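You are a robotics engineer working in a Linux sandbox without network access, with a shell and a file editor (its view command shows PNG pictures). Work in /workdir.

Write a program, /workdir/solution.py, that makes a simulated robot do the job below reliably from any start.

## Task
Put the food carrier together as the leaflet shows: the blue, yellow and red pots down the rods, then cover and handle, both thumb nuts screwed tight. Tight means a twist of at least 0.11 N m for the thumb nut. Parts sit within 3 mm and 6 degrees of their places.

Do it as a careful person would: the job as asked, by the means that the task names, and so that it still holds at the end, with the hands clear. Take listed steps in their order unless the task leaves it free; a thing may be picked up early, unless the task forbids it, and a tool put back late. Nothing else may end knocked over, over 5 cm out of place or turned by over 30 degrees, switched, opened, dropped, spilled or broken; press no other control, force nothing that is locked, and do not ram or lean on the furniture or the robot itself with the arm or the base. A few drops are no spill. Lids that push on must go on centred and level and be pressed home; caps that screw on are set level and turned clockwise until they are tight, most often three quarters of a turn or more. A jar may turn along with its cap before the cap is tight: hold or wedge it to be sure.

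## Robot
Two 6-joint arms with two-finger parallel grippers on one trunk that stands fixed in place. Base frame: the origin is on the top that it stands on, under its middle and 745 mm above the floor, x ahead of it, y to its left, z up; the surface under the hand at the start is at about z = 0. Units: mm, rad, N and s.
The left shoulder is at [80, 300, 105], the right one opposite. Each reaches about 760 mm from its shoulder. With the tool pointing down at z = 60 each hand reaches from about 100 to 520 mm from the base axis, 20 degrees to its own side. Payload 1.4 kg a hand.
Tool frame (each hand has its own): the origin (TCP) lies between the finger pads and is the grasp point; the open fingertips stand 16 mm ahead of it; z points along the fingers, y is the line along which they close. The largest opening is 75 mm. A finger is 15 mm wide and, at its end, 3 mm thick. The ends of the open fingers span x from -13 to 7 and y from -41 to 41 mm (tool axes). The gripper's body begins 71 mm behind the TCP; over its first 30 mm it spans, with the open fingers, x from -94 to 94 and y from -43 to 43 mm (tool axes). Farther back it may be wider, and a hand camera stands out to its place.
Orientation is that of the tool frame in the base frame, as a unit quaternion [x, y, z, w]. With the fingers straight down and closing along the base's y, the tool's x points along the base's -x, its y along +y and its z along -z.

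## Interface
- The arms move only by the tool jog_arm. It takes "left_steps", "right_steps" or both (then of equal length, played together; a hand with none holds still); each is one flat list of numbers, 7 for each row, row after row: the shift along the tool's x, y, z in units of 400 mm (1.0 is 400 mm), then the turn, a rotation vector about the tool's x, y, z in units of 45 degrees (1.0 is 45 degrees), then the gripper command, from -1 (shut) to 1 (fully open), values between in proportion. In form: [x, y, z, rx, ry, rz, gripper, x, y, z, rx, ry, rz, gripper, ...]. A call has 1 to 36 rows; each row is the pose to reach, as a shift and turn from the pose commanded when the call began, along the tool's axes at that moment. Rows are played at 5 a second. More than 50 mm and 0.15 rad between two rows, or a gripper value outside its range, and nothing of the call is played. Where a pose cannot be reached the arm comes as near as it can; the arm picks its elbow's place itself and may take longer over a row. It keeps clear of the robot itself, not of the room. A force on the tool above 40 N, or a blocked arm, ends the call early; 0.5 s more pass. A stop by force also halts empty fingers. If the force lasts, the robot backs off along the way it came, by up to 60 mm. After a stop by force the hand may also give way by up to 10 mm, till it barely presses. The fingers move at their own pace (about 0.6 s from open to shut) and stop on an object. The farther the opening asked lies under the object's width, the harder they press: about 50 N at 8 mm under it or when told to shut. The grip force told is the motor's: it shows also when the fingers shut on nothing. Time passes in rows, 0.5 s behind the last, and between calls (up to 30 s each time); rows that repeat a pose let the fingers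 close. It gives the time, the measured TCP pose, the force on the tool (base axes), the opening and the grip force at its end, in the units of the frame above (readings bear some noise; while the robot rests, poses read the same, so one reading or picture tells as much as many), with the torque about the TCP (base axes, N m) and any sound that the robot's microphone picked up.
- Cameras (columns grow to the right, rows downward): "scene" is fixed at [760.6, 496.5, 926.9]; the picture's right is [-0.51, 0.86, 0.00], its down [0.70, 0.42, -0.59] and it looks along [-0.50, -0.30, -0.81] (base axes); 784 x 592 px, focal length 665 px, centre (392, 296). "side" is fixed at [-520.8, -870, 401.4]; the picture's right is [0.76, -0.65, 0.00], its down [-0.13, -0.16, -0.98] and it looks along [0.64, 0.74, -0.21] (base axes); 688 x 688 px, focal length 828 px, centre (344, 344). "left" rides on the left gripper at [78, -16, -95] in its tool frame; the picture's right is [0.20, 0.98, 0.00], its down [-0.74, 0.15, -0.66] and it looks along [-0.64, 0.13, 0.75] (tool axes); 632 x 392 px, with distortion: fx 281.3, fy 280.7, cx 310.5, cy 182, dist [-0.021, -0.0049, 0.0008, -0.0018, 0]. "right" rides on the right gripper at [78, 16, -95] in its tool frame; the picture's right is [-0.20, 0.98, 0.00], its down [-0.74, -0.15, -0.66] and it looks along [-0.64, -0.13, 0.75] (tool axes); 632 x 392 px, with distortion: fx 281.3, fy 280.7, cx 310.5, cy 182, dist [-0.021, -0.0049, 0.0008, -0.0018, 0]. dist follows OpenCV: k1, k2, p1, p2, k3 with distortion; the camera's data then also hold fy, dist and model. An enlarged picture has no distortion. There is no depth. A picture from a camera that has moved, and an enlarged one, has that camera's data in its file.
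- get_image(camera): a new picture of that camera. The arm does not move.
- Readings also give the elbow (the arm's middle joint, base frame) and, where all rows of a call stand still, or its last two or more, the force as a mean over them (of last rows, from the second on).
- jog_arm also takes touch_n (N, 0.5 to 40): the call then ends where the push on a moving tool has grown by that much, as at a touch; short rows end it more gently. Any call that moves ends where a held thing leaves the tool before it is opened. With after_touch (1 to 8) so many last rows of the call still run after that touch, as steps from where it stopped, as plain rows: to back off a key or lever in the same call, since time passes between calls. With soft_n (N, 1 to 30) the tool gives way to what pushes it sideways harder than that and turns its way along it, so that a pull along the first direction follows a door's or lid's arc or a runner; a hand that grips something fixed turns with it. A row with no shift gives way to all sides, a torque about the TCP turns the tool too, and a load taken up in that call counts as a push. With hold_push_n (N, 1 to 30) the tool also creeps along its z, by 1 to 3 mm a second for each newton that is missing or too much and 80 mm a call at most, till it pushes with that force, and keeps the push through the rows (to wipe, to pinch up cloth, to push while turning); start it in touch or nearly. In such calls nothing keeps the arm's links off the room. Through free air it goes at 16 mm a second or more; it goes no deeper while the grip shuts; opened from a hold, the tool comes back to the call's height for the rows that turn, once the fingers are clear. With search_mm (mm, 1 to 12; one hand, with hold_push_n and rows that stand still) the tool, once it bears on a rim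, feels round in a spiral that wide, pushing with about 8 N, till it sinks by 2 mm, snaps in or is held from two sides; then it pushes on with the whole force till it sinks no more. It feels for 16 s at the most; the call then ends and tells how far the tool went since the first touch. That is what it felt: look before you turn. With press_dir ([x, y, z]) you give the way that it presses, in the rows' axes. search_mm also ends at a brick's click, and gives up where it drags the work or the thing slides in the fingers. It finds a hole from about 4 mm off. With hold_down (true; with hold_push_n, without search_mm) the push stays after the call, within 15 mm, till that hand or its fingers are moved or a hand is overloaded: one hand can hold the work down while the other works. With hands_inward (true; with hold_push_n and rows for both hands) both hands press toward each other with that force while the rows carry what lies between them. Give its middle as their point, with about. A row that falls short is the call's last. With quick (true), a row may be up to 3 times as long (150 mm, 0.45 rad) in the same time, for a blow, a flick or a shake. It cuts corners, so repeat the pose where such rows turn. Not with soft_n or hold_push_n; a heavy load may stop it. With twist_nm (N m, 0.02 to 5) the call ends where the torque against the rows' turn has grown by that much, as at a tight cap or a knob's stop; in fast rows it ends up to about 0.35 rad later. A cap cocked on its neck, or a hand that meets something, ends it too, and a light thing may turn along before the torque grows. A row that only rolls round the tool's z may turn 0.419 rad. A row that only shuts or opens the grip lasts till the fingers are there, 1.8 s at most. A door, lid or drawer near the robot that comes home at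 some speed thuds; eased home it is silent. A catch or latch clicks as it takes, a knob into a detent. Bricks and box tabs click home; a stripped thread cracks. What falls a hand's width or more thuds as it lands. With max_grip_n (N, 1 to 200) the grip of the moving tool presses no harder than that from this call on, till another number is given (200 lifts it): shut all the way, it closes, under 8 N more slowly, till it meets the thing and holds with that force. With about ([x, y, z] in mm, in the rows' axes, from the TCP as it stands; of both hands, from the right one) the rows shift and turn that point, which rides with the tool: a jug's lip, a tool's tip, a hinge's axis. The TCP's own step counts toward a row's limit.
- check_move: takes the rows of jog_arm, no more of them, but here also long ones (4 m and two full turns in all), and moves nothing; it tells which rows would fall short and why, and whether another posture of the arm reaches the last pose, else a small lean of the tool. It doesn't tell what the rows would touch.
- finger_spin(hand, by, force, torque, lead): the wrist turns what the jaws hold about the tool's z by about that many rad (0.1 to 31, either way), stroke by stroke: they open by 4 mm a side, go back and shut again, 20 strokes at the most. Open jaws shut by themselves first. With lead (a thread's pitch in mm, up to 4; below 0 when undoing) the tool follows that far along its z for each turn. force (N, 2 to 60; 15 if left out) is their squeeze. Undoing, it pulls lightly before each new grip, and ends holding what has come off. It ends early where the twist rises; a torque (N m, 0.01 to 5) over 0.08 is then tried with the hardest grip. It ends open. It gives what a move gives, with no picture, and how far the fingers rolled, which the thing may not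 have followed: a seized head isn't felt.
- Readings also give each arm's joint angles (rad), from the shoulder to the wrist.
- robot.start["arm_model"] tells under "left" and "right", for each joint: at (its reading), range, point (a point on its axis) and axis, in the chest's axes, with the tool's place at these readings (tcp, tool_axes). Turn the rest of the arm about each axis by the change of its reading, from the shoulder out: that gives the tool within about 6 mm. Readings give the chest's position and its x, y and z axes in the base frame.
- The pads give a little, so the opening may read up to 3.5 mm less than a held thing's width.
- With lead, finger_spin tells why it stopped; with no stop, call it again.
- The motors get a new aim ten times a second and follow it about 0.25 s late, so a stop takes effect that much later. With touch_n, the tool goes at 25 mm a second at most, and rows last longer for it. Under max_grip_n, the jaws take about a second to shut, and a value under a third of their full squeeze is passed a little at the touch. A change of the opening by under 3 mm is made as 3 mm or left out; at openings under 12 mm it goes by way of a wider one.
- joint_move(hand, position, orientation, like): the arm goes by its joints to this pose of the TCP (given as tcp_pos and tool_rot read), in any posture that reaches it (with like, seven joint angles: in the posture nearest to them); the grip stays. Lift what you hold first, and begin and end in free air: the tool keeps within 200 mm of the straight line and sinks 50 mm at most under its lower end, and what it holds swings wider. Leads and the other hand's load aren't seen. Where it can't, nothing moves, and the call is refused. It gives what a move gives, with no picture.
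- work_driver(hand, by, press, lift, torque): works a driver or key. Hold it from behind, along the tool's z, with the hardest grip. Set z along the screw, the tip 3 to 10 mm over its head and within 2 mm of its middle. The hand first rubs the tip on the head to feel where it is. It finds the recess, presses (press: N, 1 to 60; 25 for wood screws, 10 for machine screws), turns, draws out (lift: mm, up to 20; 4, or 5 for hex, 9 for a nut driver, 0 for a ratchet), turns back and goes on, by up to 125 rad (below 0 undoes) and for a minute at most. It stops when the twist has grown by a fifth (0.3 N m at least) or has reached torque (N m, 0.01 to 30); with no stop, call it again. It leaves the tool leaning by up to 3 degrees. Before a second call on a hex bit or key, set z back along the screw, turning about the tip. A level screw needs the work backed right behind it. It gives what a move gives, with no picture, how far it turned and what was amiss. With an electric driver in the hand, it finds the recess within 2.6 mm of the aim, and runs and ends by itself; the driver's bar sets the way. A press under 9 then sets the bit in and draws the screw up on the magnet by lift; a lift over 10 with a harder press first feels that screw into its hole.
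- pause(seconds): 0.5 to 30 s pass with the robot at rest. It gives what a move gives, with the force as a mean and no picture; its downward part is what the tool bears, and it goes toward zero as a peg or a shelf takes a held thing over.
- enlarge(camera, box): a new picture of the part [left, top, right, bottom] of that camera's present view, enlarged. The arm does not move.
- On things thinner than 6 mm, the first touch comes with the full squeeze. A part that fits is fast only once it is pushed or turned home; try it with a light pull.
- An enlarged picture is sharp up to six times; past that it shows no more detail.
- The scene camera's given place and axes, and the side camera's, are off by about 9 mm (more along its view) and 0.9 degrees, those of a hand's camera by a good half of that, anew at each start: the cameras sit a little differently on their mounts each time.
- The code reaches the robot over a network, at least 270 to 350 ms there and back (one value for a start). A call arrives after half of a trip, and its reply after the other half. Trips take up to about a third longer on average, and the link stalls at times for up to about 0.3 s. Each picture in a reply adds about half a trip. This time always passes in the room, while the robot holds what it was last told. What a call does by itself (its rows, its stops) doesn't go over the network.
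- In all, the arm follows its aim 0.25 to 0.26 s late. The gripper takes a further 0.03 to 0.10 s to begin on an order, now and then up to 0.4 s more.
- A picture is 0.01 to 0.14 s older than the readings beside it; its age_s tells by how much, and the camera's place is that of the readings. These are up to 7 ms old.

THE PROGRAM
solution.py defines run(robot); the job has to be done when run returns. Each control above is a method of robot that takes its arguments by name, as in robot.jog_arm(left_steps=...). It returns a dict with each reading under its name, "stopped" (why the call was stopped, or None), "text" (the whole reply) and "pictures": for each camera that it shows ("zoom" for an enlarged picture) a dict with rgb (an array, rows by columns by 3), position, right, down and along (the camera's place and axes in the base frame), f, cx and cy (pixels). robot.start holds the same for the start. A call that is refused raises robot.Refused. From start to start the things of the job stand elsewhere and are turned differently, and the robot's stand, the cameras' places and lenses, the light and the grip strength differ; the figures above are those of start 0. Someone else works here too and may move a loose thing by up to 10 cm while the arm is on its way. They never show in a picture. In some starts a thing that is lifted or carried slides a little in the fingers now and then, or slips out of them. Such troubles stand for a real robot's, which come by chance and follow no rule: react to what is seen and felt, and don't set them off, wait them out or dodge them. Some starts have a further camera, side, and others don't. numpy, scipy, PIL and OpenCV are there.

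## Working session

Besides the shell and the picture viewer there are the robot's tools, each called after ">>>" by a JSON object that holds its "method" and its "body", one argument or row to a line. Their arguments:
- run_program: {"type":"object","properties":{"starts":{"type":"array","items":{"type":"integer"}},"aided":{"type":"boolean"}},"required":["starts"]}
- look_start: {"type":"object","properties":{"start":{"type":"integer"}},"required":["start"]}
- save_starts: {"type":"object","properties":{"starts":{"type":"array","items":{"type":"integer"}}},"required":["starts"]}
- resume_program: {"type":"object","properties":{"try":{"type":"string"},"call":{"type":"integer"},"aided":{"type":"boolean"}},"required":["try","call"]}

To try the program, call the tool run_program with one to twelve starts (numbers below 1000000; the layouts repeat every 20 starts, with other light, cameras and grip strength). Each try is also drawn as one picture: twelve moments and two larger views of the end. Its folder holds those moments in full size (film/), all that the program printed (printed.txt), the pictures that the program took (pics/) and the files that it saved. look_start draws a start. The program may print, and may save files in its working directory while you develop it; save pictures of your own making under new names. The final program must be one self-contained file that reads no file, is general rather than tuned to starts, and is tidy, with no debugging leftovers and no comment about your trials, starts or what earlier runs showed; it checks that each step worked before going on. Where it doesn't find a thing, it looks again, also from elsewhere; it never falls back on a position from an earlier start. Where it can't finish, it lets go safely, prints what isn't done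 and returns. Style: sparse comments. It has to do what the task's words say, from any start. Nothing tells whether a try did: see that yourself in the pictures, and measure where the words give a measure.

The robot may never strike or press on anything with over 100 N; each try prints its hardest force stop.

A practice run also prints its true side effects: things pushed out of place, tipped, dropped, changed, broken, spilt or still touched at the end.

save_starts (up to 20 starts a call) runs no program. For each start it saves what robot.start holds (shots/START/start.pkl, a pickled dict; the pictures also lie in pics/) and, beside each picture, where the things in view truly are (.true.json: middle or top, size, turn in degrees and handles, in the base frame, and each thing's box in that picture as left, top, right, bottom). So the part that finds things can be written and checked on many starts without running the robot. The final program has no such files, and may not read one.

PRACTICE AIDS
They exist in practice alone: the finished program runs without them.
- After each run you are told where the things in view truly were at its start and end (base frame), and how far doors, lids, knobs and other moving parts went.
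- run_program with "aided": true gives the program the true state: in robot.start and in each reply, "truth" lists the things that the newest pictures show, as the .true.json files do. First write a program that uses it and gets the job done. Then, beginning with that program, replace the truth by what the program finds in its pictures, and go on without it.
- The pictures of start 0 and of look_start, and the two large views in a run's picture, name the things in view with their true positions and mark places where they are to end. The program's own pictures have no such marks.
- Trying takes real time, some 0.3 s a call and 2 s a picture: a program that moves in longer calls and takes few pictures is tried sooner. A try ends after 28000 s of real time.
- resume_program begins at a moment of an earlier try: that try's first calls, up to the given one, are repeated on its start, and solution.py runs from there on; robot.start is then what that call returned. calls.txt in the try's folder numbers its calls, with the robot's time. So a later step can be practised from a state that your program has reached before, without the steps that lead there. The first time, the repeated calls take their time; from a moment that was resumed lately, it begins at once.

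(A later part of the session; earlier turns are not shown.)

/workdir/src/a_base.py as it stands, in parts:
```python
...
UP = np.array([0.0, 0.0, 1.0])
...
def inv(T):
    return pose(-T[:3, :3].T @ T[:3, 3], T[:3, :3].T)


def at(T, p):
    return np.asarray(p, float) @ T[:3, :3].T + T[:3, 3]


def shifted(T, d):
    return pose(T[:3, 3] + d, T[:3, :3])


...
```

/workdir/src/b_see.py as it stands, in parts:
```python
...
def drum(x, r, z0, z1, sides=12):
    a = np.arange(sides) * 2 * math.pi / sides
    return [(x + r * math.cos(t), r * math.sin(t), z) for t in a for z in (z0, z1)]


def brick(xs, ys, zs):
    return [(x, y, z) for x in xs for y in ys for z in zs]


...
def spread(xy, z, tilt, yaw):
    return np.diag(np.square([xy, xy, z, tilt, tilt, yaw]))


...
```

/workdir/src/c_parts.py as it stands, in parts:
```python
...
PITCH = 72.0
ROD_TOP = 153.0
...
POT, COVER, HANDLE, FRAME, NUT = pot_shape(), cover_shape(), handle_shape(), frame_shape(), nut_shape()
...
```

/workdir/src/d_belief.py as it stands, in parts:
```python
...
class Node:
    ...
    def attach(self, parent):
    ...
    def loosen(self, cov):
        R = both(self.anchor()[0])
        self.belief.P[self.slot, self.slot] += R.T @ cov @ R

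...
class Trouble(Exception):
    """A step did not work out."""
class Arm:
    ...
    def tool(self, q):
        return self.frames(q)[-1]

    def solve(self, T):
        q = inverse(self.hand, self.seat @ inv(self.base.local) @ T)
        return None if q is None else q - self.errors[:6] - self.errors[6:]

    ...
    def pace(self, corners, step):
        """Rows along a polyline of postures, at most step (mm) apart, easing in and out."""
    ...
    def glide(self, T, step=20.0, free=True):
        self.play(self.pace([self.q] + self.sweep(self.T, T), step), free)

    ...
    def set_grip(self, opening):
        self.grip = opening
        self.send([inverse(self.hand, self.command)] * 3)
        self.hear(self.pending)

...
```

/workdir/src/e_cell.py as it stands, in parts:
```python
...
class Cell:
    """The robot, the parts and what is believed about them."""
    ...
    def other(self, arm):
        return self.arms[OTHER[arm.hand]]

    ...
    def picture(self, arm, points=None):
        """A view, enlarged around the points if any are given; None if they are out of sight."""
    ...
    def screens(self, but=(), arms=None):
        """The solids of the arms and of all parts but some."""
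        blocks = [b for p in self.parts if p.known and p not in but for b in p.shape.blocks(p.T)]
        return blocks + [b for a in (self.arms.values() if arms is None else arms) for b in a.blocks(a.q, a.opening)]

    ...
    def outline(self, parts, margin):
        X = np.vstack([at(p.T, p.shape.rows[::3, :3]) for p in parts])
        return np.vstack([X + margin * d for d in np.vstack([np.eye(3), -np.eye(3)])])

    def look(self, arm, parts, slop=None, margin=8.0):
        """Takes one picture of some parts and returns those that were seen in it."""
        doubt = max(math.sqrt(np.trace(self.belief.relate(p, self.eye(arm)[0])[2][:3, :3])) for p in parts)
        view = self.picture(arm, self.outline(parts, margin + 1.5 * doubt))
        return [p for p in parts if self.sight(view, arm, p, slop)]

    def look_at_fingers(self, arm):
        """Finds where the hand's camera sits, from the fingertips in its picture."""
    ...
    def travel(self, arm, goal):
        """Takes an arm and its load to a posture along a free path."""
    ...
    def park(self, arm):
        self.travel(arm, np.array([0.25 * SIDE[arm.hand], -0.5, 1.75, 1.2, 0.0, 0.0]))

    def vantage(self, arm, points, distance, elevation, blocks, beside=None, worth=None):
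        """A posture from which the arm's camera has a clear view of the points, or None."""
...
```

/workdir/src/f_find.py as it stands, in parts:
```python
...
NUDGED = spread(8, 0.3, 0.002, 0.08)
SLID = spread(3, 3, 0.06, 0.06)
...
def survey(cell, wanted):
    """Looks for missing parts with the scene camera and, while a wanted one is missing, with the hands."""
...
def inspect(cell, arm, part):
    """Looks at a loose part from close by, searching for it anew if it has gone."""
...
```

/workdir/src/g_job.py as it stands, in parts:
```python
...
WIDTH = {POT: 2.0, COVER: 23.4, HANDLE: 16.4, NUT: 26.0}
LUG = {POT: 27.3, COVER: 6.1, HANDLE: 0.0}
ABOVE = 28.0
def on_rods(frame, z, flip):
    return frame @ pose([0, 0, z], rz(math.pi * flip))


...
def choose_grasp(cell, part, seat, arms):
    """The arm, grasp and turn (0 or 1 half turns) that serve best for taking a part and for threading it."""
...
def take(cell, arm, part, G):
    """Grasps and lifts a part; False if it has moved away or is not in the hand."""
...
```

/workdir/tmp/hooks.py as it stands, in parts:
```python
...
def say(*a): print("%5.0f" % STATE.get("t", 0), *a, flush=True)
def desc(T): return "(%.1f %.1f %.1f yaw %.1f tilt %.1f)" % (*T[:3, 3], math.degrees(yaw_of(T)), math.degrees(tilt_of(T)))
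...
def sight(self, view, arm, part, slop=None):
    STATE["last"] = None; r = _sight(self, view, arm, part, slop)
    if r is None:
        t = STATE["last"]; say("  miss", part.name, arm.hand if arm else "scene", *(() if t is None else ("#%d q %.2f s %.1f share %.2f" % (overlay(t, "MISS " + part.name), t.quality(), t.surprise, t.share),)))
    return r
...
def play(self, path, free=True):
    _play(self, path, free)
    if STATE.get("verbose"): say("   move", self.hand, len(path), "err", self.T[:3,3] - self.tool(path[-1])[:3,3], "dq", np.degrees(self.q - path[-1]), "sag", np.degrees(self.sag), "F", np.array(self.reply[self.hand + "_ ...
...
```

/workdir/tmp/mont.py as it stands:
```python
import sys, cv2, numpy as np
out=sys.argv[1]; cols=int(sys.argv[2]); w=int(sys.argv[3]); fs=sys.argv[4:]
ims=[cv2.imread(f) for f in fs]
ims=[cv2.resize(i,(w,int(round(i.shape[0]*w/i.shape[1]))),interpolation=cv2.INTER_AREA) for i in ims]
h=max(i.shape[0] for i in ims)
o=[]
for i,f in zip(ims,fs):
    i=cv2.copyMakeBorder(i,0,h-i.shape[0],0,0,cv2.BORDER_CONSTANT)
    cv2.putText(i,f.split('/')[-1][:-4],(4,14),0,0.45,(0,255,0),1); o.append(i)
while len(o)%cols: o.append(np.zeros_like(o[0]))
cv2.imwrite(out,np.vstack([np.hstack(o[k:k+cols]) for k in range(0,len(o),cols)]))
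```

```bash
cd /workdir && cat src/e_cell.py src/f_find.py src/g_job.py tmp/hooks.py tmp/exp.py build.sh
```

```text
# ---------------------------------------------------- seeing and travelling

DOWN = np.diag([-1.0, 1.0, -1.0])
TRUNK = np.array([[0, 0, 900, 60.0], [60, 300, 170, 60], [60, -300, 170, 60]])
GOOD = 0.6


def tool_axes(heading, pitch, lean=0.0):
    """Fingers down, then pitched toward a heading and leant about it."""
    return rz(heading) @ rx(lean) @ ry(-pitch) @ DOWN


def post_distance(balls, posts):
    out = np.hypot(*(balls[:, None, :2] - posts[:, :2]).T).T - posts[:, 3]
    above = balls[:, 2:3] - posts[:, 2]
    distance = np.where((out > 0) & (above > 0), np.hypot(out, above), np.maximum(out, above))
    return (distance - balls[:, 3:]).min()


class Cell:
    """The robot, the parts and what is believed about them."""

    def __init__(self, robot):
        self.robot, self.belief = robot, Belief()
        self.random = np.random.default_rng(0)
        self.arms = {hand: Arm(robot, self.belief, hand) for hand in SIDE}
        self.lens = Lens(robot.start["pictures"]["scene"])
        slop = both(self.lens.T) @ spread(5, 9, 0.01, 0.01) @ both(self.lens.T).T
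        self.scene = Node(self.belief, None, self.lens.T, slop)
        self.frame = Part(self.belief, "frame", FRAME, 0.0)
        self.pots = [Part(self.belief, colour + " pot", POT, 1.5) for colour in ("blue", "yellow", "red")]
        self.cover = Part(self.belief, "cover", COVER, 1.0)
        self.handle = Part(self.belief, "handle", HANDLE, 0.8)
        self.nuts = [Part(self.belief, which + " thumb nut", NUT, 0.3) for which in ("first", "second")]
        self.parts = [self.frame, *self.pots, self.cover, self.handle, *self.nuts]
        self.far_edge = math.inf

    def other(self, arm):
        return self.arms[OTHER[arm.hand]]

    def eye(self, arm):
        """The camera node and lens of an arm, or of the scene camera for None."""
        camera, lens = (arm.camera, arm.lens) if arm else (self.scene, self.lens)
        lens.T = camera.T
        return camera, lens

    def picture(self, arm, points=None):
        """A view, enlarged around the points if any are given; None if they are out of sight."""
        lens = self.eye(arm)[1]
        low, high = np.zeros(2), lens.size.astype(float)
        if points is not None:
            uv, depth = lens.project(points)
            uv = np.clip(uv[depth > 20], 0, lens.size)
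            if not len(uv) or np.ptp(uv, axis=0).min() < 4:
                return None
            half = lens.size * np.clip(((np.ptp(uv, axis=0) + 12) / lens.size).max(), 1 / 6, 1) / 2
            middle = np.clip((uv.min(0) + uv.max(0)) / 2, half, lens.size - half)
            low, high = middle - half, middle + half
        box = [int(round(x)) for x in (*low, *high)]
        pic = self.robot.enlarge(camera=arm.hand if arm else "scene", box=box)["pictures"]["zoom"]
        if arm:
            arm.follow(inverse(arm.hand, camera_pose(pic) @ inv(arm.mount)))
        return View(pic)

    def screens(self, but=(), arms=None):
        """The solids of the arms and of all parts but some."""
        blocks = [b for p in self.parts if p.known and p not in but for b in p.shape.blocks(p.T)]
        return blocks + [b for a in (self.arms.values() if arms is None else arms) for b in a.blocks(a.q, a.opening)]

    def aim(self, view, arm, but):
        camera = self.eye(arm)[0]
        view.T, view.blocks = camera.T, self.screens(but)
        view.blocks = [(T, planes) for T, planes in view.blocks
                       if (planes[:, :3] @ at(inv(T), view.T[:3, 3]) + planes[:, 3]).max() > 0]
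        return camera

    def sight(self, view, arm, part, slop=None):
        """Fits a part in a view and takes that in; slop is how far it may have moved. Returns a good trace or None."""
        if view is None:
            return None
        camera = self.aim(view, arm, [part])
        T, _, cov = self.belief.relate(part, camera)
        trace = lock(view, part.shape, T, cov)
        if trace.share < 0.25:
            return None
        if slop is not None and (trace.quality() < 0.72 or trace.surprise > 3.5):
            moved = lock(view, part.shape, T, cov + slop)
            if moved.quality() > GOOD and (moved.quality() > trace.quality() + 0.03 or trace.surprise > 4.5):
                part.loosen(slop)
                trace = moved
        if trace.quality() < GOOD or trace.surprise > 6:
            return None
        self.belief.update(part, camera, trace)
        return trace

    def outline(self, parts, margin):
        X = np.vstack([at(p.T, p.shape.rows[::3, :3]) for p in parts])
        return np.vstack([X + margin * d for d in np.vstack([np.eye(3), -np.eye(3)])])

    def look(self, arm, parts, slop=None, margin=8.0):
        """Takes one picture of some parts and returns those that were seen in it."""
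        doubt = max(math.sqrt(np.trace(self.belief.relate(p, self.eye(arm)[0])[2][:3, :3])) for p in parts)
        view = self.picture(arm, self.outline(parts, margin + 1.5 * doubt))
        return [p for p in parts if self.sight(view, arm, p, slop)]

    def look_at_fingers(self, arm):
        """Finds where the hand's camera sits, from the fingertips in its picture."""
        shape = fingertip_shape(arm.opening)
        view = self.picture(arm, at(arm.T, brick((-15, 15), (-58, 58), (-26, 34))))
        view.T = arm.camera.T
        T, _, cov = self.belief.relate(arm, arm.camera)
        trace = lock(view, shape, T, cov)
        if trace.quality() > 0.68 and trace.surprise < 5:
            self.belief.update(arm, arm.camera, trace)
            return True
        return False

    def posts(self, but=()):
        rows = [TRUNK]
        for part in self.parts:
            if part.known and part not in but and not isinstance(part.parent, Arm):
                posts = part.shape.posts
                rows.append(np.c_[at(part.T, posts[:, :3]), posts[:, 3]])
        return np.vstack(rows)

    def gauge(self, arm, opening, load=None, but=(), beside=None):
        """A function of posture: the room (mm) around an arm and its load, given as (shape, pose in the tool).
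        beside lists the postures of the other arm that count."""
        posts, other = self.posts(but), self.other(arm)
        neighbours = [b for q in ([other.q] if beside is None else beside) for b in other.balls(q, other.opening)]
        if other.load and beside is None:
            neighbours.append(placed(other.load.T, other.load.shape.balls))
        neighbours = np.vstack(neighbours + [[[0, 0, 1e4, 10]]])
        neighbours = neighbours[(neighbours[:, 3] > 9) | (np.arange(len(neighbours)) % 8 == 0)]

        def room(q):
            hand, limbs = arm.balls(q, opening)
            if load:
                hand = np.vstack([hand, placed(arm.tool(q) @ load[1], load[0].balls)])
            every = np.vstack([hand, limbs])
            x, z, r = every[:, 0], every[:, 2], every[:, 3]
            apart = (cdist(every[:, :3], neighbours[:, :3]) - r[:, None] - neighbours[:, 3]).min()
            folded = (cdist(hand[:, :3], limbs[:7, :3]) - hand[:, 3:] - limbs[:7, 3]).min()
            return min(post_distance(hand, posts), post_distance(limbs, posts[len(TRUNK):]) if len(posts) > 3 else 99,
                       (z - r).min() - TRAY, (self.far_edge + 0.45 * z - x - r).min(), apart - 10, folded - 10)
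        return room

    def travel(self, arm, goal):
        """Takes an arm and its load to a posture along a free path."""
        load = (arm.load.shape, arm.load.local) if arm.load else None
        room, start = self.gauge(arm, arm.opening, load), arm.q
        at_start, at_goal = room(start), room(goal)

        def free(corners, wanted):
            rows = np.array(arm.pace(corners, 12.0))
            need = np.minimum(wanted, np.minimum(at_start - 1 + 100 * np.abs(rows - start).max(1),
                                                 at_goal - 1 + 100 * np.abs(rows - goal).max(1)))
            return all(room(rows[k]) > need[k] for k in self.random.permutation(len(rows)))

        def detour(share, size):
            lift = size * abs(self.random.normal()) * np.array([0, -1, 0, 0.5, 0, 0])
            q = start + share * (goal - start) + lift + 0.4 * size * self.random.normal(size=6)
            return np.clip(q, JOINT_LOW + 0.06, np.minimum(JOINT_HIGH - 0.06, [9, 9, 2.25, 9, 9, 9]))

        ways = [[start, detour(self.random.uniform(0, 0.4), s), detour(self.random.uniform(0.6, 1), s), goal]
                for s in np.linspace(0.05, 0.7, 400)]
        ways.sort(key=lambda way: (np.abs(np.diff(way, axis=0)) @ [3, 3, 3, 1.5, 1.5, 1]).sum())
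        for wanted in (30.0, 15.0):
            for way in [[start, goal]] + ways:
                if free(way, wanted):
                    return arm.play(arm.pace(way, 28.0))
        raise Trouble(f"no free path for the {arm.hand} arm")

    def park(self, arm):
        self.travel(arm, np.array([0.25 * SIDE[arm.hand], -0.5, 1.75, 1.2, 0.0, 0.0]))

    def vantage(self, arm, points, distance, elevation, blocks, beside=None, worth=None):
        """A posture from which the arm's camera has a clear view of the points, or None."""
        target = np.mean(points, 0)
        room = self.gauge(arm, arm.opening, beside=beside)
        ahead = math.atan2(*(target - arm.seat[:3, 3])[1::-1])
        best, found = (-math.inf, None), 0
        for _ in range(1500):
            heading, steep = ahead + self.random.uniform(-1.4, 1.4), elevation + 0.25 * self.random.normal()
            far = distance * self.random.uniform(0.9, 1.4)
            R = rz(heading) @ ry(steep + math.pi / 2) @ rz(math.pi / 2 + self.random.uniform(-0.5, 0.5))
            C = pose(target - far * R[:, 2], R @ rx(-self.random.uniform(0.15, 0.3)))
            q = arm.solve(C @ inv(arm.camera.local))
            if slack(q) < 0.12 or q[2] > 2.25 or room(q) < 30:
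                continue
            arm.lens.T = C
            seen = arm.lens.shows(points, 15) & ~hidden(points, C[:3, 3], blocks + arm.blocks(q, arm.opening)[:4])
            score = (4 * seen.mean() - abs(steep - elevation) - far / distance - 0.15 * np.abs(q - arm.q).sum()
                     + (worth(C) if worth else 0))
            best, found = max(best, (score, q), key=lambda b: b[0]), found + 1
            if found >= 80:
                break
        return best[1]


# ----------------------------------------------------------- finding things

TABLE = (120, -750), (600, 750)
NUDGED = spread(8, 0.3, 0.002, 0.08)
SLID = spread(3, 3, 0.06, 0.06)


def name_of(trace):
    """What a fitted outline is, going by its colours; None if they don't agree with its shape."""
    if trace.shape is POT:
        eye = at(inv(trace.T), trace.view.T[:3, 3])
        wall = np.array(drum(0, 60.3, 16, 25, 72))
        r, g, b = colour(trace, wall[wall[:, :2] @ unit(eye[:2]) > 48])
        return "blue pot" if b > 0.72 * r else "yellow pot" if g > 0.69 * r else "red pot"
    if trace.shape is COVER:
        return "cover" if colour(trace, drum(0, 12.2, 19, 24)).sum() < 0.6 * colour(trace, drum(0, 35, 9.5, 9.5)).sum() else None
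    if trace.shape is NUT:
        top, side = colour(trace, drum(0, 8, 16.3, 16.3)), colour(trace, drum(0, 13.2, 9, 12, 24))
        return "thumb nut" if top[2] < 0.82 * top[0] and min(top[2] / top[0], side[2] / side[0]) < 0.38 else None
    return "frame" if trace.shape is FRAME else "handle"


def standing(part, T):
    """Starts a part's estimate afresh: upright on the table or a tray, somewhere near T."""
    part.restart(None, T, spread(60, 0.3 if part.shape is FRAME else 2.0, 0.002, 0.3))


def discover(cell, arm):
    """Searches one camera's picture for the parts whose places are not known."""
    missing = [p for p in cell.parts if not p.known]
    view = cell.picture(arm)
    camera, finds = cell.aim(view, arm, ()), []
    for probe in {p.shape: p for p in missing}.values():
        for T in candidates(view, probe.shape, 0.0 if probe.shape is FRAME else TRAY, *TABLE, 8):
            standing(probe, T)
            trace = fit(view, probe.shape, T, T, cell.belief.relate(probe, camera)[2], 4.0)
            if trace.quality() > GOOD and trace.share > 0.45 and name_of(trace):
                finds.append((trace.quality(), probe.shape, pose([*trace.T[:2, 3], T[2, 3]], rz(yaw_of(trace.T)))))
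    before = view.T
    for _, shape, T in sorted(finds, key=lambda find: -find[0]):
        wanted = [p for p in missing if not p.known and p.shape is shape]
        seen = camera.T @ inv(before) @ T
        if not wanted or post_distance(placed(seen, shape.posts[:, [0, 1, 2, 2]] * [1, 1, 0, 0]), cell.posts()) < 0:
            continue
        ray = seen[:3, 3] - camera.T[:3, 3]
        T = pose(seen[:3, 3] + ray * (T[2, 3] - seen[2, 3]) / ray[2], rz(yaw_of(seen)))
        standing(wanted[0], T)
        close = cell.picture(arm, cell.outline(wanted[:1], 12))
        if close is None:
            continue
        cell.aim(close, arm, ())
        trace = fit(close, shape, T, T, cell.belief.relate(wanted[0], camera)[2], 5.0)
        name = name_of(trace) if trace.quality() > 0.66 else None
        for part in [p for p in wanted if name and p.name.endswith(name)][:1]:
            standing(part, T)
            cell.belief.update(part, camera, trace)
            part.known = True
    reach = [p.T[0, 3] + p.shape.posts[0, 3] for p in cell.parts if p.known]
    cell.far_edge = max(reach + [0 if cell.far_edge == math.inf else cell.far_edge - 30]) + 30 if reach else math.inf


def survey(cell, wanted):
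    """Looks for missing parts with the scene camera and, while a wanted one is missing, with the hands."""
    free = [arm for arm in cell.arms.values() if not arm.load]
    for arm in free:
        cell.park(arm)
    discover(cell, None)
    for y in (120, 450, -200, 300, 600, -50, -400):
        if all(p.known for p in wanted):
            return
        arm = min(free, key=lambda a: abs(a.seat[1, 3] - y))
        q = cell.vantage(arm, np.array(brick((260, 460), (y - 80, y + 80), (20,))), 340, 1.0, [])
        if q is not None:
            cell.travel(arm, q)
            discover(cell, arm)
            cell.park(arm)
    if not all(p.known for p in wanted):
        raise Trouble("cannot find the " + ", ".join(p.name for p in wanted if not p.known))


def inspect(cell, arm, part):
    """Looks at a loose part from close by, searching for it anew if it has gone."""
    for _ in range(3):
        if not part.known:
            survey(cell, [part])
        points = at(part.T, part.shape.rows[::6, :3])
        points = points[points[:, 2] > part.T[2, 3] + part.shape.plane - 3]
        q = cell.vantage(arm, points, 330 if part.shape is FRAME else 230, 0.9, cell.screens([part], [cell.other(arm)]))
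        if q is None:
            break
        cell.travel(arm, q)
        if cell.look(arm, [part], NUDGED):
            return
        part.known = False
        discover(cell, arm)
    raise Trouble(f"cannot get a close look at the {part.name}")


# ------------------------------------------------------------- the assembly

def holding(point, R, depth):
    """The tool pose with axes R whose pads meet at a point that lies depth ahead of the TCP."""
    return pose(np.array(point) - depth * R[:, 2], R)


def grasps(shape):
    """Tool poses in a part's frame, each with a measure of how much it is liked."""
    degrees = lambda *a: np.radians(np.arange(*a))
    if shape is POT:
        return [(holding(rz(spot) @ [59, 0, 31], tool_axes(spot + turn_by, pitch), 8),
                 -0.25 * abs(math.cos(spot)) - 0.3 * abs(pitch - 0.4))
                for spot in np.r_[degrees(50, 131, 10), degrees(230, 311, 10)]
                for turn_by in (math.pi / 2, -math.pi / 2) for pitch in degrees(10, 46, 5)]
    if shape is COVER:
        return [(holding([0, 0, 23], tool_axes(heading, pitch), 7), -0.3 * pitch)
                for heading in degrees(0, 360, 10) for pitch in degrees(10, 41, 5)]
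    return [(holding([0, 0, 45.2], tool_axes(heading, pitch, lean), 3), -0.3 * math.hypot(pitch - 0.2, lean))
            for heading in (0, math.pi) for pitch in degrees(-10, 41, 5) for lean in degrees(-40, 41, 5)]


# For each kind of part: finger opening to take it, width when held, height of its lugs' undersides.
OPENING = {POT: 26.0, COVER: 46.0, HANDLE: 40.0, NUT: 46.0}
WIDTH = {POT: 2.0, COVER: 23.4, HANDLE: 16.4, NUT: 26.0}
LUG = {POT: 27.3, COVER: 6.1, HANDLE: 0.0}
ABOVE = 28.0


def on_rods(frame, z, flip):
    return frame @ pose([0, 0, z], rz(math.pi * flip))


def backed(T, distance):
    return T @ pose([0, 0, -distance])


def choose_grasp(cell, part, seat, arms):
    """The arm, grasp and turn (0 or 1 half turns) that serve best for taking a part and for threading it."""
    shape, frame, options = part.shape, cell.frame.T, []
    top = ROD_TOP - LUG[shape] + ABOVE
    for arm in arms:
        for G, liking in grasps(shape):
            take = [arm.solve(T) for T in (part.T @ G, backed(part.T @ G, 60), shifted(part.T @ G, 60 * UP))]
            if min(map(slack, take)) < 0.07 or max(q[2] for q in take) > 2.35:
                continue
            for flip in (0, 1):
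                put = [arm.solve(on_rods(frame, z, flip) @ G) for z in (seat, (seat + top) / 2, top)]
                ease = min(map(slack, take + put))
                if ease > 0.07 and max(q[2] for q in put) < 2.35:
                    options.append((liking + min(ease, 0.3), arm, G, flip, take, put))
    rooms = {arm: (cell.gauge(arm, OPENING[shape], but=[part], beside=[]),
                   cell.gauge(arm, WIDTH[shape] + 12, but=[part], beside=[])) for arm in arms}
    best = (-math.inf,)
    for score, arm, G, flip, take, put in sorted(options, key=lambda option: -option[0]):
        if score < best[0]:
            break
        room = min(*map(rooms[arm][0], take), *map(rooms[arm][1], put))
        score += 0.04 * min(room - 10, 0)
        if room > 2 and score > best[0]:
            best = (score, arm, G, flip)
    if len(best) == 1:
        raise Trouble(f"no way to hold the {part.name}")
    return best[1:]


def take(cell, arm, part, G):
    """Grasps and lifts a part; False if it has moved away or is not in the hand."""
    arm.set_grip(OPENING[part.shape])
    planned = part.T
    cell.travel(arm, arm.solve(backed(planned @ G, 60)))
    for distance in (25, 0):
        if not cell.look(arm, [part], NUDGED) or gap(part.T, planned)[0] > 15:
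            return False
        arm.glide(backed(part.T @ G, distance), 12.0)
    cell.look(arm, [part], NUDGED)
    arm.settle(part.T @ G, 2.0)
    arm.set_grip(0.0)
    part.attach(arm)
    part.loosen(SLID)
    arm.load = part
    arm.glide(shifted(arm.T, 25 * UP), 10.0)
    return bool(cell.look(arm, [part], SLID))


def run(robot):
    cell = Cell(robot)
    for arm in cell.arms.values():
        arm.play(arm.pace([arm.q, arm.q + [0, -0.25, 0, 0.1, 0, 0]], 20.0))
    survey(cell, cell.parts)
    return cell


# ======== dev hooks
import pickle, time, traceback
np.set_printoptions(precision=2, suppress=True, linewidth=200)
LOG = []; T0 = time.time(); STATE = {}
def say(*a): print("%5.0f" % STATE.get("t", 0), *a, flush=True)
def desc(T): return "(%.1f %.1f %.1f yaw %.1f tilt %.1f)" % (*T[:3, 3], math.degrees(yaw_of(T)), math.degrees(tilt_of(T)))
def overlay(trace, tag):
    v = trace.view; im = (255*(v.rgb/255.)**0.75).astype("uint8").copy()
    if len(trace.P):
        for p, m in zip(v.project(at(trace.T, trace.P))[0], trace.match):
            cv2.circle(im, tuple(int(x) for x in np.clip(p, -999, 2000)*16), 18, (0,255,0) if m > .5 else (255,0,255), -1, cv2.LINE_AA, 4)
    n = STATE["n"] = STATE.get("n", -1) + 1
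    cv2.putText(im, f"{n} {tag}", (4, 16), 0, 0.55, (255, 255, 0), 1); cv2.imwrite(f"o{n:03d}.jpg", im[:, :, ::-1]); return n
_lock, _sight, _update, _hear, _play, _name = lock, Cell.sight, Belief.update, Arm.hear, Arm.play, name_of
def lock(*a):
    t = _lock(*a); STATE["last"] = t; return t
def sight(self, view, arm, part, slop=None):
    STATE["last"] = None; r = _sight(self, view, arm, part, slop)
    if r is None:
        t = STATE["last"]; say("  miss", part.name, arm.hand if arm else "scene", *(() if t is None else ("#%d q %.2f s %.1f share %.2f" % (overlay(t, "MISS " + part.name), t.quality(), t.surprise, t.share),)))
    return r
def update(self, node, camera, trace):
    before = node.T; C = camera.T; _update(self, node, camera, trace); name = getattr(node, "name", "fingers"); who = camera.parent.hand if camera.parent else "scene"
    say("  see", name, who, "#%d q %.2f s %.1f sh %.2f" % (overlay(trace, name + " " + who), trace.quality(), trace.surprise, trace.share), "d", drift(trace.T, before)[:3], "%.1f" % math.degrees(gap(trace.T, before)[1]), desc(node.T))
def hear(self, reply):
    _hear(self, reply); STATE["t"] = reply["time_s"]
    if reply["stopped"] or "reach" in reply["text"]: say("!!", reply["stopped"], reply["text"][:200])
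def play(self, path, free=True):
    _play(self, path, free)
    if STATE.get("verbose"): say("   move", self.hand, len(path), "err", self.T[:3,3] - self.tool(path[-1])[:3,3], "dq", np.degrees(self.q - path[-1]), "sag", np.degrees(self.sag), "F", np.array(self.reply[self.hand + "_wrist_force"]), self.opening)
def name_of(trace):
    r = _name(trace)
    if trace.view.f[0] > 900 or trace.view.size[0] < 700:
        if trace.shape is POT:
            eye = at(inv(trace.T), trace.view.T[:3, 3]); wall = np.array(drum(0, 60.3, 16, 25, 72)); c = colour(trace, wall[wall[:, :2] @ unit(eye[:2]) > 48]); say("  colour", r, c/c[0], c[0])
    return r
Cell.sight, Belief.update, Arm.hear, Arm.play = sight, update, hear, play
def snap(cell, arm, tag, points=None):
    v = cell.picture(arm, points)
    if v is not None:
        t = Trace(v, NUT, pose([0, 0, -9000])); say("  snap", tag, overlay(t, tag))
_run = run
def run(robot):
    STATE["verbose"] = True
    cell = _run(robot); part = cell.pots[0]
    arm, G, flip = choose_grasp(cell, part, 6, list(cell.arms.values())); say(arm.hand, G, flip)
    inspect(cell, arm, cell.frame)
    inspect(cell, arm, part); cell.look_at_fingers(arm)
    arm, G, flip = choose_grasp(cell, part, 6, [arm]); say(arm.hand, G, flip)
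    say(take(cell, arm, part, G), "grasp", drift(inv(part.local), G)[:3], np.degrees(drift(inv(part.local), G)[3:]))
    cell.look(None, [part], SLID)
    r = robot.pause(seconds=2); say(r["text"])
    arm.glide(shifted(arm.T, 40*UP)); cell.look(arm, [part], SLID); cell.look(None, [part], SLID)
    arm.glide(shifted(arm.T, -40*UP)); cell.look(arm, [part], SLID); cell.look(None, [part], SLID)
#!/bin/sh
# build.sh [extra files]: solution.py = src/*.py + extras
cd /workdir; cat src/*.py "$@" > solution.py; python3 -m py_compile solution.py
```

```bash
cd /workdir && cat runs/011_start0/printed.txt | cut -c1-220; ls runs/011_start0; cat runs/011_start0/calls.txt | cut -c1-120 | tail -50
```

```text
    2    move left 7 err [ 1.75 -0.02 -2.51] dq [ 0.    0.33  0.2  -0.43  0.    0.  ] sag [ 0.   -0.17  0.    0.22  0.    0.  ] F [-0.1 -0.6 -1.3] 74.9
    5    move right 7 err [ 1.48  0.02 -1.1 ] dq [ 0.    0.5  -0.33  0.07  0.    0.01] sag [ 0.   -0.25  0.   -0.04  0.    0.  ] F [ 2.1 -0.1  0.7] 74.9
    8    move left 11 err [-1.68  0.97  0.39] dq [ 0.16 -0.05 -0.18  0.4  -0.21  0.18] sag [-0.08 -0.14  0.09  0.02  0.1  -0.09] F [ 1.  -0.9 -0.5] 74.9
   12    move right 11 err [-1.68 -0.77  0.49] dq [-0.15 -0.3   0.04  0.15  0.07 -0.47] sag [ 0.07 -0.1  -0.02 -0.11 -0.04  0.24] F [0.3 0.4 0. ] 74.9
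   12   see frame scene #0 q 0.76 s 1.7 sh 1.00 d [-2.47 -3.19 -0.61] 1.1 (404.5 87.4 -0.0 yaw 126.9 tilt 0.0)
   12   see cover scene #1 q 0.84 s 1.9 sh 1.00 d [-5.45 -9.92 -0.92] 0.7 (329.6 -274.3 5.2 yaw -0.7 tilt 0.1)
   12   see handle scene #2 q 0.75 s 2.4 sh 1.00 d [ 0.95  0.02 10.18] 0.6 (454.3 480.9 6.4 yaw 89.4 tilt 0.1)
   12   colour red pot [1.   0.52 0.3 ] 102.5
   12   see red pot scene #3 q 0.83 s 1.3 sh 1.00 d [-1.89 -0.56  3.01] 0.4 (317.4 405.8 5.5 yaw -0.7 tilt 0.1)
   12   colour blue pot [1.   1.09 1.29] 40.0
   12   see blue pot scene #4 q 0.83 s 0.7 sh 1.00 d [-1.67 -2.61  0.06] 0.2 (325.7 -128.4 5.0 yaw -0.6 tilt 0.0)
   12   colour yellow pot [1.   0.72 0.3 ] 128.0
   12   see yellow pot scene #5 q 0.82 s 0.9 sh 1.00 d [0.27 0.12 2.63] 0.2 (317.9 555.2 5.5 yaw -0.6 tilt 0.0)
   12   see first thumb nut scene #6 q 0.79 s 1.7 sh 1.00 d [0.74 1.31 4.94] 22.0 (456.4 -223.4 5.9 yaw 22.0 tilt 0.0)
   23    move left 12 err [-1.41  0.54  0.68] dq [ 0.08 -0.33  0.18  0.13  0.13 -0.13] sag [-0.12  0.03  0.   -0.05  0.04 -0.02] F [1.  0.7 0.7] 74.9
   28    move left 12 err [-0.57  0.06 -0.9 ] dq [ 0.14 -0.03  0.14  0.08  0.22  0.37] sag [-0.19  0.04 -0.07 -0.09 -0.07 -0.21] F [-0.1 -0.2  0.4] 74.9
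   32    move left 14 err [ 0.14 -0.12 -1.14] dq [ 0.11  0.42 -0.12  0.19  0.23  0.07] sag [-0.24 -0.17 -0.01 -0.18 -0.19 -0.24] F [2.4 0.  2.3] 74.9
   37    move left 14 err [-0.02 -0.14  2.08] dq [ 0.18 -0.2  -0.21 -0.06  0.33  0.11] sag [-0.33 -0.07  0.09 -0.15 -0.35 -0.3 ] F [-1.2 -0.9 -3.3] 74.9
   40    move right 10 err [1.02 0.67 0.47] dq [ 0.26  0.19 -0.25 -0.05  0.29  0.61] sag [-0.06 -0.2   0.1  -0.09 -0.18 -0.07] F [-0.3 -0.4  0.2] 74.9
   40   see second thumb nut right #7 q 0.81 s 1.4 sh 1.00 d [-12.01  -3.36  14.73] 6.6 (445.0 -144.5 5.5 yaw -7.7 tilt 0.0)
   45    move right 10 err [-0.21  0.93 -0.42] dq [ 0.23 -0.16  0.2  -0.08 -0.01 -0.07] sag [-0.17 -0.11  0.   -0.05 -0.18 -0.04] F [ 1.   0.3 -0.4] 74.9
   45 left [[-0.87  0.    0.5  -4.  ]
 [ 0.    1.    0.   59.  ]
 [-0.5   0.   -0.87 37.93]
 [ 0.    0.    0.    1.  ]] 1
   49    move left 13 err [-1.46  0.73 -0.7 ] dq [-0.15 -0.42  0.5  -0.14 -0.37 -0.06] sag [-0.26  0.14 -0.16 -0.08 -0.17 -0.27] F [-1.3  0.4 -0.1] 74.9
   49   see frame left #8 q 0.80 s 1.6 sh 1.00 d [-11.27  -1.51  -2.91] 1.3 (392.9 76.6 -0.0 yaw 126.9 tilt 0.1)
   53    move left 12 err [-0.95 -1.4   1.66] dq [-0.14 -0.25  0.08 -0.27  0.04 -0.53] sag [-0.19  0.27 -0.2   0.05 -0.19 -0.01] F [-1.2  2.7 -1.2] 74.9
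   53   see blue pot left #9 q 0.81 s 0.7 sh 1.00 d [ 0.32  0.46 -1.76] 0.1 (323.3 -132.3 4.3 yaw -0.4 tilt 0.0)
   53   see fingers left #10 q 0.83 s 1.7 sh 1.00 d [ 0.21 -1.02 -0.11] 0.7 (292.1 -68.6 140.5 yaw 125.9 tilt 158.1)
   53 left [[-0.87  0.    0.5  -4.  ]
 [ 0.    1.    0.   59.  ]
 [-0.5   0.   -0.87 37.93]
 [ 0.    0.    0.    1.  ]] 1
   61    move left 16 err [-0.16 -0.63 -3.21] dq [-0.11  0.63 -0.28  0.12 -0.12  0.16] sag [-0.13 -0.05 -0.06 -0.01 -0.13 -0.08] F [ 0.  -1.2 -0.4] 25.7
   61   see blue pot left #11 q 0.80 s 2.5 sh 0.78 d [ 1.45  2.12 -1.25] 0.6 (325.4 -132.8 4.1 yaw -0.2 tilt 0.0)
   64    move left 6 err [-0.22 -0.66  3.62] dq [-0.17 -0.42 -0.07  0.07 -0.32 -0.19] sag [-0.04  0.16 -0.03 -0.04  0.04  0.01] F [-1.7 -0.2  1.4] 25.7
   64   see blue pot left #12 q 0.79 s 1.1 sh 0.77 d [ 0.48 -0.18  0.26] 0.1 (325.6 -133.0 4.1 yaw -0.1 tilt 0.0)
   66    move left 5 err [ 0.37 -0.17  1.69] dq [-0.05 -0.23  0.05 -0.11 -0.21  0.18] sag [-0.02  0.27 -0.05  0.01  0.14 -0.08] F [0.7 0.2 0.3] 25.7
   66   see blue pot left #13 q 0.78 s 0.9 sh 0.61 d [ 0.25  0.26 -0.23] 0.1 (325.8 -133.1 4.1 yaw -0.1 tilt 0.0)
   71    move left 6 err [-0.71  1.71 -8.14] dq [ 0.05  0.8   0.41 -0.16  0.09  0.06] sag [-0.02 -0.13 -0.26  0.09  0.14 -0.08] F [ 0.7 -3.1 -1.4] 4.3
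   71   see blue pot left #14 q 0.77 s 0.3 sh 0.65 d [0.23 0.34 0.78] 0.4 (325.0 -130.2 20.7 yaw -0.0 tilt 0.8)
   71 True grasp [ 0.29 -1.06  1.32] [ 0.27 -0.31 -0.22]
   71   see blue pot scene #15 q 0.83 s 1.3 sh 0.50 d [-0.34  0.31 -0.57] 0.1 (324.7 -129.8 20.3 yaw -0.2 tilt 0.8)
   71 time_s: 74.8
left_tcp_pos: [318.9, -68.5, 60.0]
left_tool_rot: [0.012, 0.969, 0.014, 0.247]
left_wrist_force: [0.8, -2.8, -2.7]
left_mean force: [0.72, -2.54, -2.04]
left_torque: [0.16, -0.02, 0.02]
left_finger_gap: 4.3
left_grasp_force: 50.1
left_joint angles: [1.042, 0.572, 0.0, 1.349, 0.969, 2.009, 0.962]
left_elbow: [141.9, 159.0, 327.0]
right_tcp_pos: [279.0, -355.8, 257.9]
right_tool_rot: [0.116, 0.933, -0.043, 0.338]
right_wrist_force: [1.0, -0.2, 1.2]
right_mean force: [0.51, -0.27, 0.29]
right_torque: [0.03, 0.0, 0.05]
right_finger_gap: 74.9
right_grasp_force: 0.1
right_joint angles: [-0.246, -0.506, 0.0, 1.754, 1.197, 1.574, 0.0]
right_elbow: [-44.9, -274.0, 336.0]
chest position: [0.0, 0.2, 104.9]
chest axes: [[1.0, 0.0, 0.0], [0.0, 1.0, 0.0], [0.0, 0.0, 1.0]]
   77    move left 5 err [-0.92  0.98 -1.3 ] dq [-0.06  0.44 -0.5   0.81 -0.06 -0.13] sag [-0.02 -0.13 -0.01 -0.31  0.14 -0.08] F [-3.1  5.8 -4.5] 4.3
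   77   see blue pot left #16 q 0.75 s 0.9 sh 0.65 d [ 0.25 -0.1  -0.05] 0.1 (324.2 -128.8 58.9 yaw -0.0 tilt 1.3)
   77   see blue pot scene #17 q 0.83 s 1.1 sh 0.49 d [-0.44 -1.18 -0.9 ] 0.2 (324.4 -129.3 59.0 yaw -0.0 tilt 1.3)
   80    move left 5 err [ 0.68 -0.5   3.07] dq [ 0.05 -0.17 -0.39  0.28  0.01 -0.05] sag [-0.02 -0.05  0.19 -0.45  0.14 -0.08] F [-1.3  3.3 -3.4] 4.3
   80   see blue pot left #18 q 0.78 s 0.3 sh 0.65 d [-0.02 -0.03 -0.  ] 0.0 (325.5 -130.0 21.7 yaw 0.1 tilt 1.0)
   80   see blue pot scene #19 q 0.83 s 0.7 sh 0.50 d [-0.2   0.21 -0.04] 0.1 (325.3 -129.9 21.5 yaw 0.0 tilt 1.0)
calls.txt
film
film.png
o000.jpg
o001.jpg
o002.jpg
o003.jpg
o004.jpg
o005.jpg
o006.jpg
o007.jpg
o008.jpg
o009.jpg
o010.jpg
o011.jpg
o012.jpg
o013.jpg
o014.jpg
o015.jpg
o016.jpg
o017.jpg
o018.jpg
o019.jpg
pics
printed.txt
solution.py
1 2.5 s jog_arm
2 5.1 s jog_arm
3 8.5 s jog_arm
4 11.9 s jog_arm
5 12.3 s enlarge
6 14.7 s enlarge
7 15.4 s enlarge
8 16.0 s enlarge
9 16.5 s enlarge
10 17.1 s enlarge
11 17.6 s enlarge
12 18.1 s enlarge
13 18.7 s enlarge
14 22.6 s jog_arm
15 22.9 s enlarge
16 23.6 s enlarge
17 24.1 s enlarge
18 27.8 s jog_arm
19 32.0 s jog_arm
20 32.3 s enlarge
21 36.9 s jog_arm
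22 40.2 s jog_arm
23 40.5 s enlarge
24 41.2 s enlarge
25 44.6 s jog_arm
26 48.7 s jog_arm
27 49.1 s enlarge
28 53.2 s jog_arm
29 53.5 s enlarge
30 54.2 s enlarge
31 56.3 s jog_arm
32 60.7 s jog_arm
33 61.0 s enlarge
34 63.6 s jog_arm
35 64.0 s enlarge
36 66.4 s jog_arm
37 66.7 s enlarge
38 68.5 s jog_arm
39 70.9 s jog_arm
40 71.2 s enlarge
41 71.8 s enlarge
42 74.8 s pause
43 77.1 s jog_arm
44 77.4 s enlarge
45 77.9 s enlarge
46 80.3 s jog_arm
47 80.6 s enlarge
48 81.1 s enlarge
```

```bash
cd /workdir && rm -f tmp/a.png; python3 tmp/mont.py tmp/a.png 2 560 start0/pics/000_scene.png start0/pics/000_side.png runs/011_start0/o016.jpg runs/011_start0/o017.jpg; ls -la tmp/a.png
```

```text
-rw-r--r-- 1 agent agent 1564235 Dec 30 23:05 tmp/a.png
```

View /workdir/tmp/a.png

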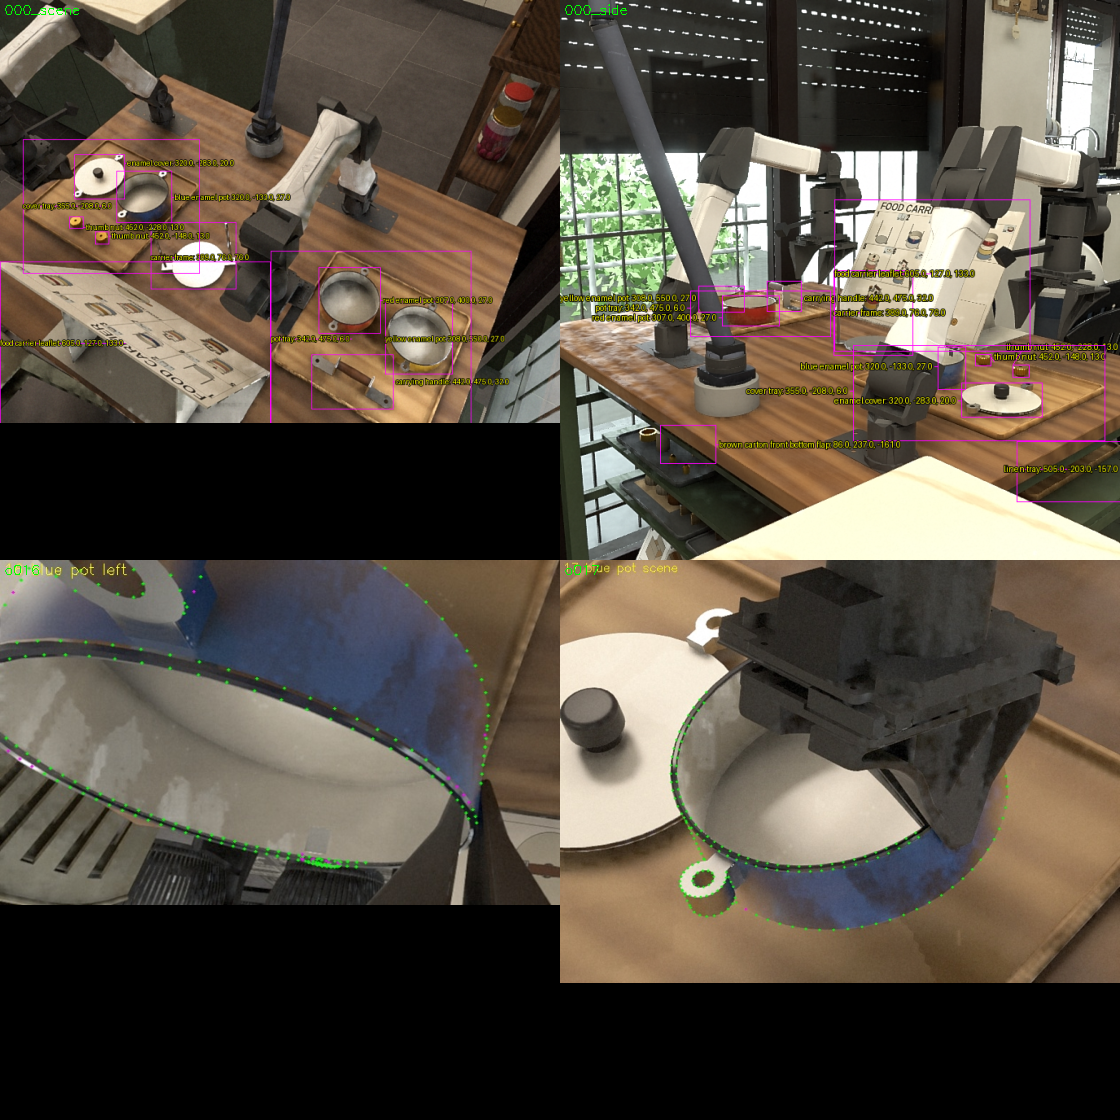

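```bash
cd /workdir && python3 - <<'EOF'
import re
p='src/g_job.py'; s=open(p).read()
s=s.replace("WIDTH = {POT: 2.0,","WIDTH = {POT: 4.3,")
s=s[:s.index("def run(robot):")]
s+='''def holes(part):
    """The lower mouths of a part's holes, in its own frame."""
    return np.array([[k * PITCH, 0, LUG[part.shape]] for k in (1, -1)])


def misfit(cell, part):
    """How far the worse hole is off its rod, and the heights of the holes over the rods' tips."""
    x, y, z = at(inv(cell.frame.T) @ part.T, holes(part)).T
    return np.hypot(np.abs(x) - PITCH, y).max(), z - ROD_TOP


def post_watcher(cell, arm, postures, points):
    """Brings the other hand's camera to where it sees the points past the working arm; returns that arm or None."""
    watcher, load = cell.other(arm), arm.load
    blocks = cell.screens([load], []) + arm.blocks(postures[-1], arm.opening)
    if load:
        blocks += load.shape.blocks(arm.tool(postures[-1]) @ load.local)
    q = cell.vantage(watcher, points, 240, 0.6, blocks, postures)
    if q is None:
        return None
    cell.travel(watcher, q)
    return watcher


def watch(cell, arm, watcher, part):
    """Measures the held part and the rods with every camera that sees them."""
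    tips = at(cell.frame.T, brick((-95, 95), (-25, 25), (ROD_TOP - 60, ROD_TOP + 10)))
    points = np.vstack([tips, cell.outline([part], 8)])
    seen = set()
    for eye in [arm, None] + ([watcher] if watcher else []):
        view = cell.picture(eye, points)
        seen |= {p for p in (part, *cell.stack[-1:], cell.frame) if cell.sight(view, eye, p, SLID if p is part else NUDGED)}
    if part not in seen or cell.frame not in seen:
        raise Trouble(f"lost sight of the {part.name} or the rods")


def thread(cell, arm, part, seat, flip):
    """Lowers a held part down the rods onto its seat."""
    def place(z):
        return on_rods(cell.frame.T, z, flip) @ inv(part.local)

    level = ROD_TOP - LUG[part.shape]
    cell.travel(arm, arm.solve(place(level + ABOVE)))
    postures = [arm.solve(place(z)) for z in (seat, level + ABOVE, level + 5)]
    rims = [(x, y, z) for k in (1, -1) for x, y, z in drum(k * PITCH, 5, ROD_TOP - 6, ROD_TOP + 1, 4)]
    rims += [(x, y, z) for k in (1, -1) for x, y, z in drum(k * PITCH, 10, ROD_TOP + 6, ROD_TOP + 18, 6)]
    watcher = post_watcher(cell, arm, postures, at(cell.frame.T, rims))
    watch(cell, arm, watcher, part)
    for attempt in range(5):
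        for height in (12, 7, 4, 3.5, 3.5, 3.5, 3.5):
            arm.glide(place(level + height), 6.0)
            watch(cell, arm, watcher, part)
            off, over = misfit(cell, part)
            say("misfit", height, off, over)
            if off < 0.8 and over.max() < 6:
                break
        arm.glide(place(level - 5), 3.0, free=False)
        cell.frame.loosen(TOUCHED)
        part.loosen(TOUCHED)
        watch(cell, arm, watcher, part)
        off, over = misfit(cell, part)
        say("engaged?", off, over)
        if off < 1.8 and over.max() < -2:
            break
    else:
        raise Trouble(f"the {part.name} does not go on the rods")
    arm.glide(place(seat + 8), 10.0, free=False)
    arm.glide(place(seat - 2), 3.0, free=False)
    say("seated", desc(inv(cell.frame.T) @ part.T))
    arm.load = None
    part.attach(cell.frame)
    part.loosen(SLID)
    cell.frame.loosen(TOUCHED * 9)
    arm.set_grip(WIDTH[part.shape] + 12)
    arm.glide(shifted(arm.T, (level + ABOVE - seat) * UP), 15.0)
    for eye in (arm, None, watcher):
        cell.look(eye, [part, cell.frame], NUDGED)
    say("rests", desc(part.local), "frame", desc(cell.frame.T))
    cell.stack.append(part)
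    cell.park(watcher)


def fit_part(cell, part, seat):
    arm, G, flip = choose_grasp(cell, part, seat, list(cell.arms.values()))
    cell.park(cell.other(arm))
    inspect(cell, arm, cell.stack[-1] if cell.stack else cell.frame)
    inspect(cell, arm, part)
    cell.look_at_fingers(arm)
    arm, G, flip = choose_grasp(cell, part, seat, [arm])
    say("GRASP", part.name, arm.hand, G[:3, 3], G[:3, 2], flip)
    if not take(cell, arm, part, G):
        raise Trouble("not taken")
    thread(cell, arm, part, seat, flip)


def run(robot):
    cell = Cell(robot)
    for arm in cell.arms.values():
        arm.play(arm.pace([arm.q, arm.q + [0, -0.25, 0, 0.1, 0, 0]], 20.0))
    survey(cell, cell.parts)
    return cell
'''
open(p,'w').write(s)
p='src/f_find.py'; s=open(p).read()
s=s.replace("SLID = spread(3, 3, 0.06, 0.06)\n","SLID = spread(3, 3, 0.06, 0.06)\nTOUCHED = spread(0.6, 0.3, 0.005, 0.008)\n")
open(p,'w').write(s)
p='src/e_cell.py'; s=open(p).read()
s=s.replace('POT, 1.5)','POT, 2.5)').replace("        self.far_edge = math.inf\n","        self.stack = []\n        self.far_edge = math.inf\n")
s=s.replace("        if trace.share < 0.25:\n","        if trace.share < 0.25 and not (part is self.frame and self.stack and trace.weight.sum() > 15):\n")
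open(p,'w').write(s)
EOF
cat > tmp/exp.py <<'EOF'
_run = run
def run(robot):
    STATE["verbose"] = True
    cell = _run(robot)
    for part, seat in zip([*cell.pots, cell.cover, cell.handle], (6, 45, 84, 123, 137)):
        fit_part(cell, part, seat)
EOF
./build.sh tmp/hooks.py tmp/exp.py
```

```text
(no output)
```

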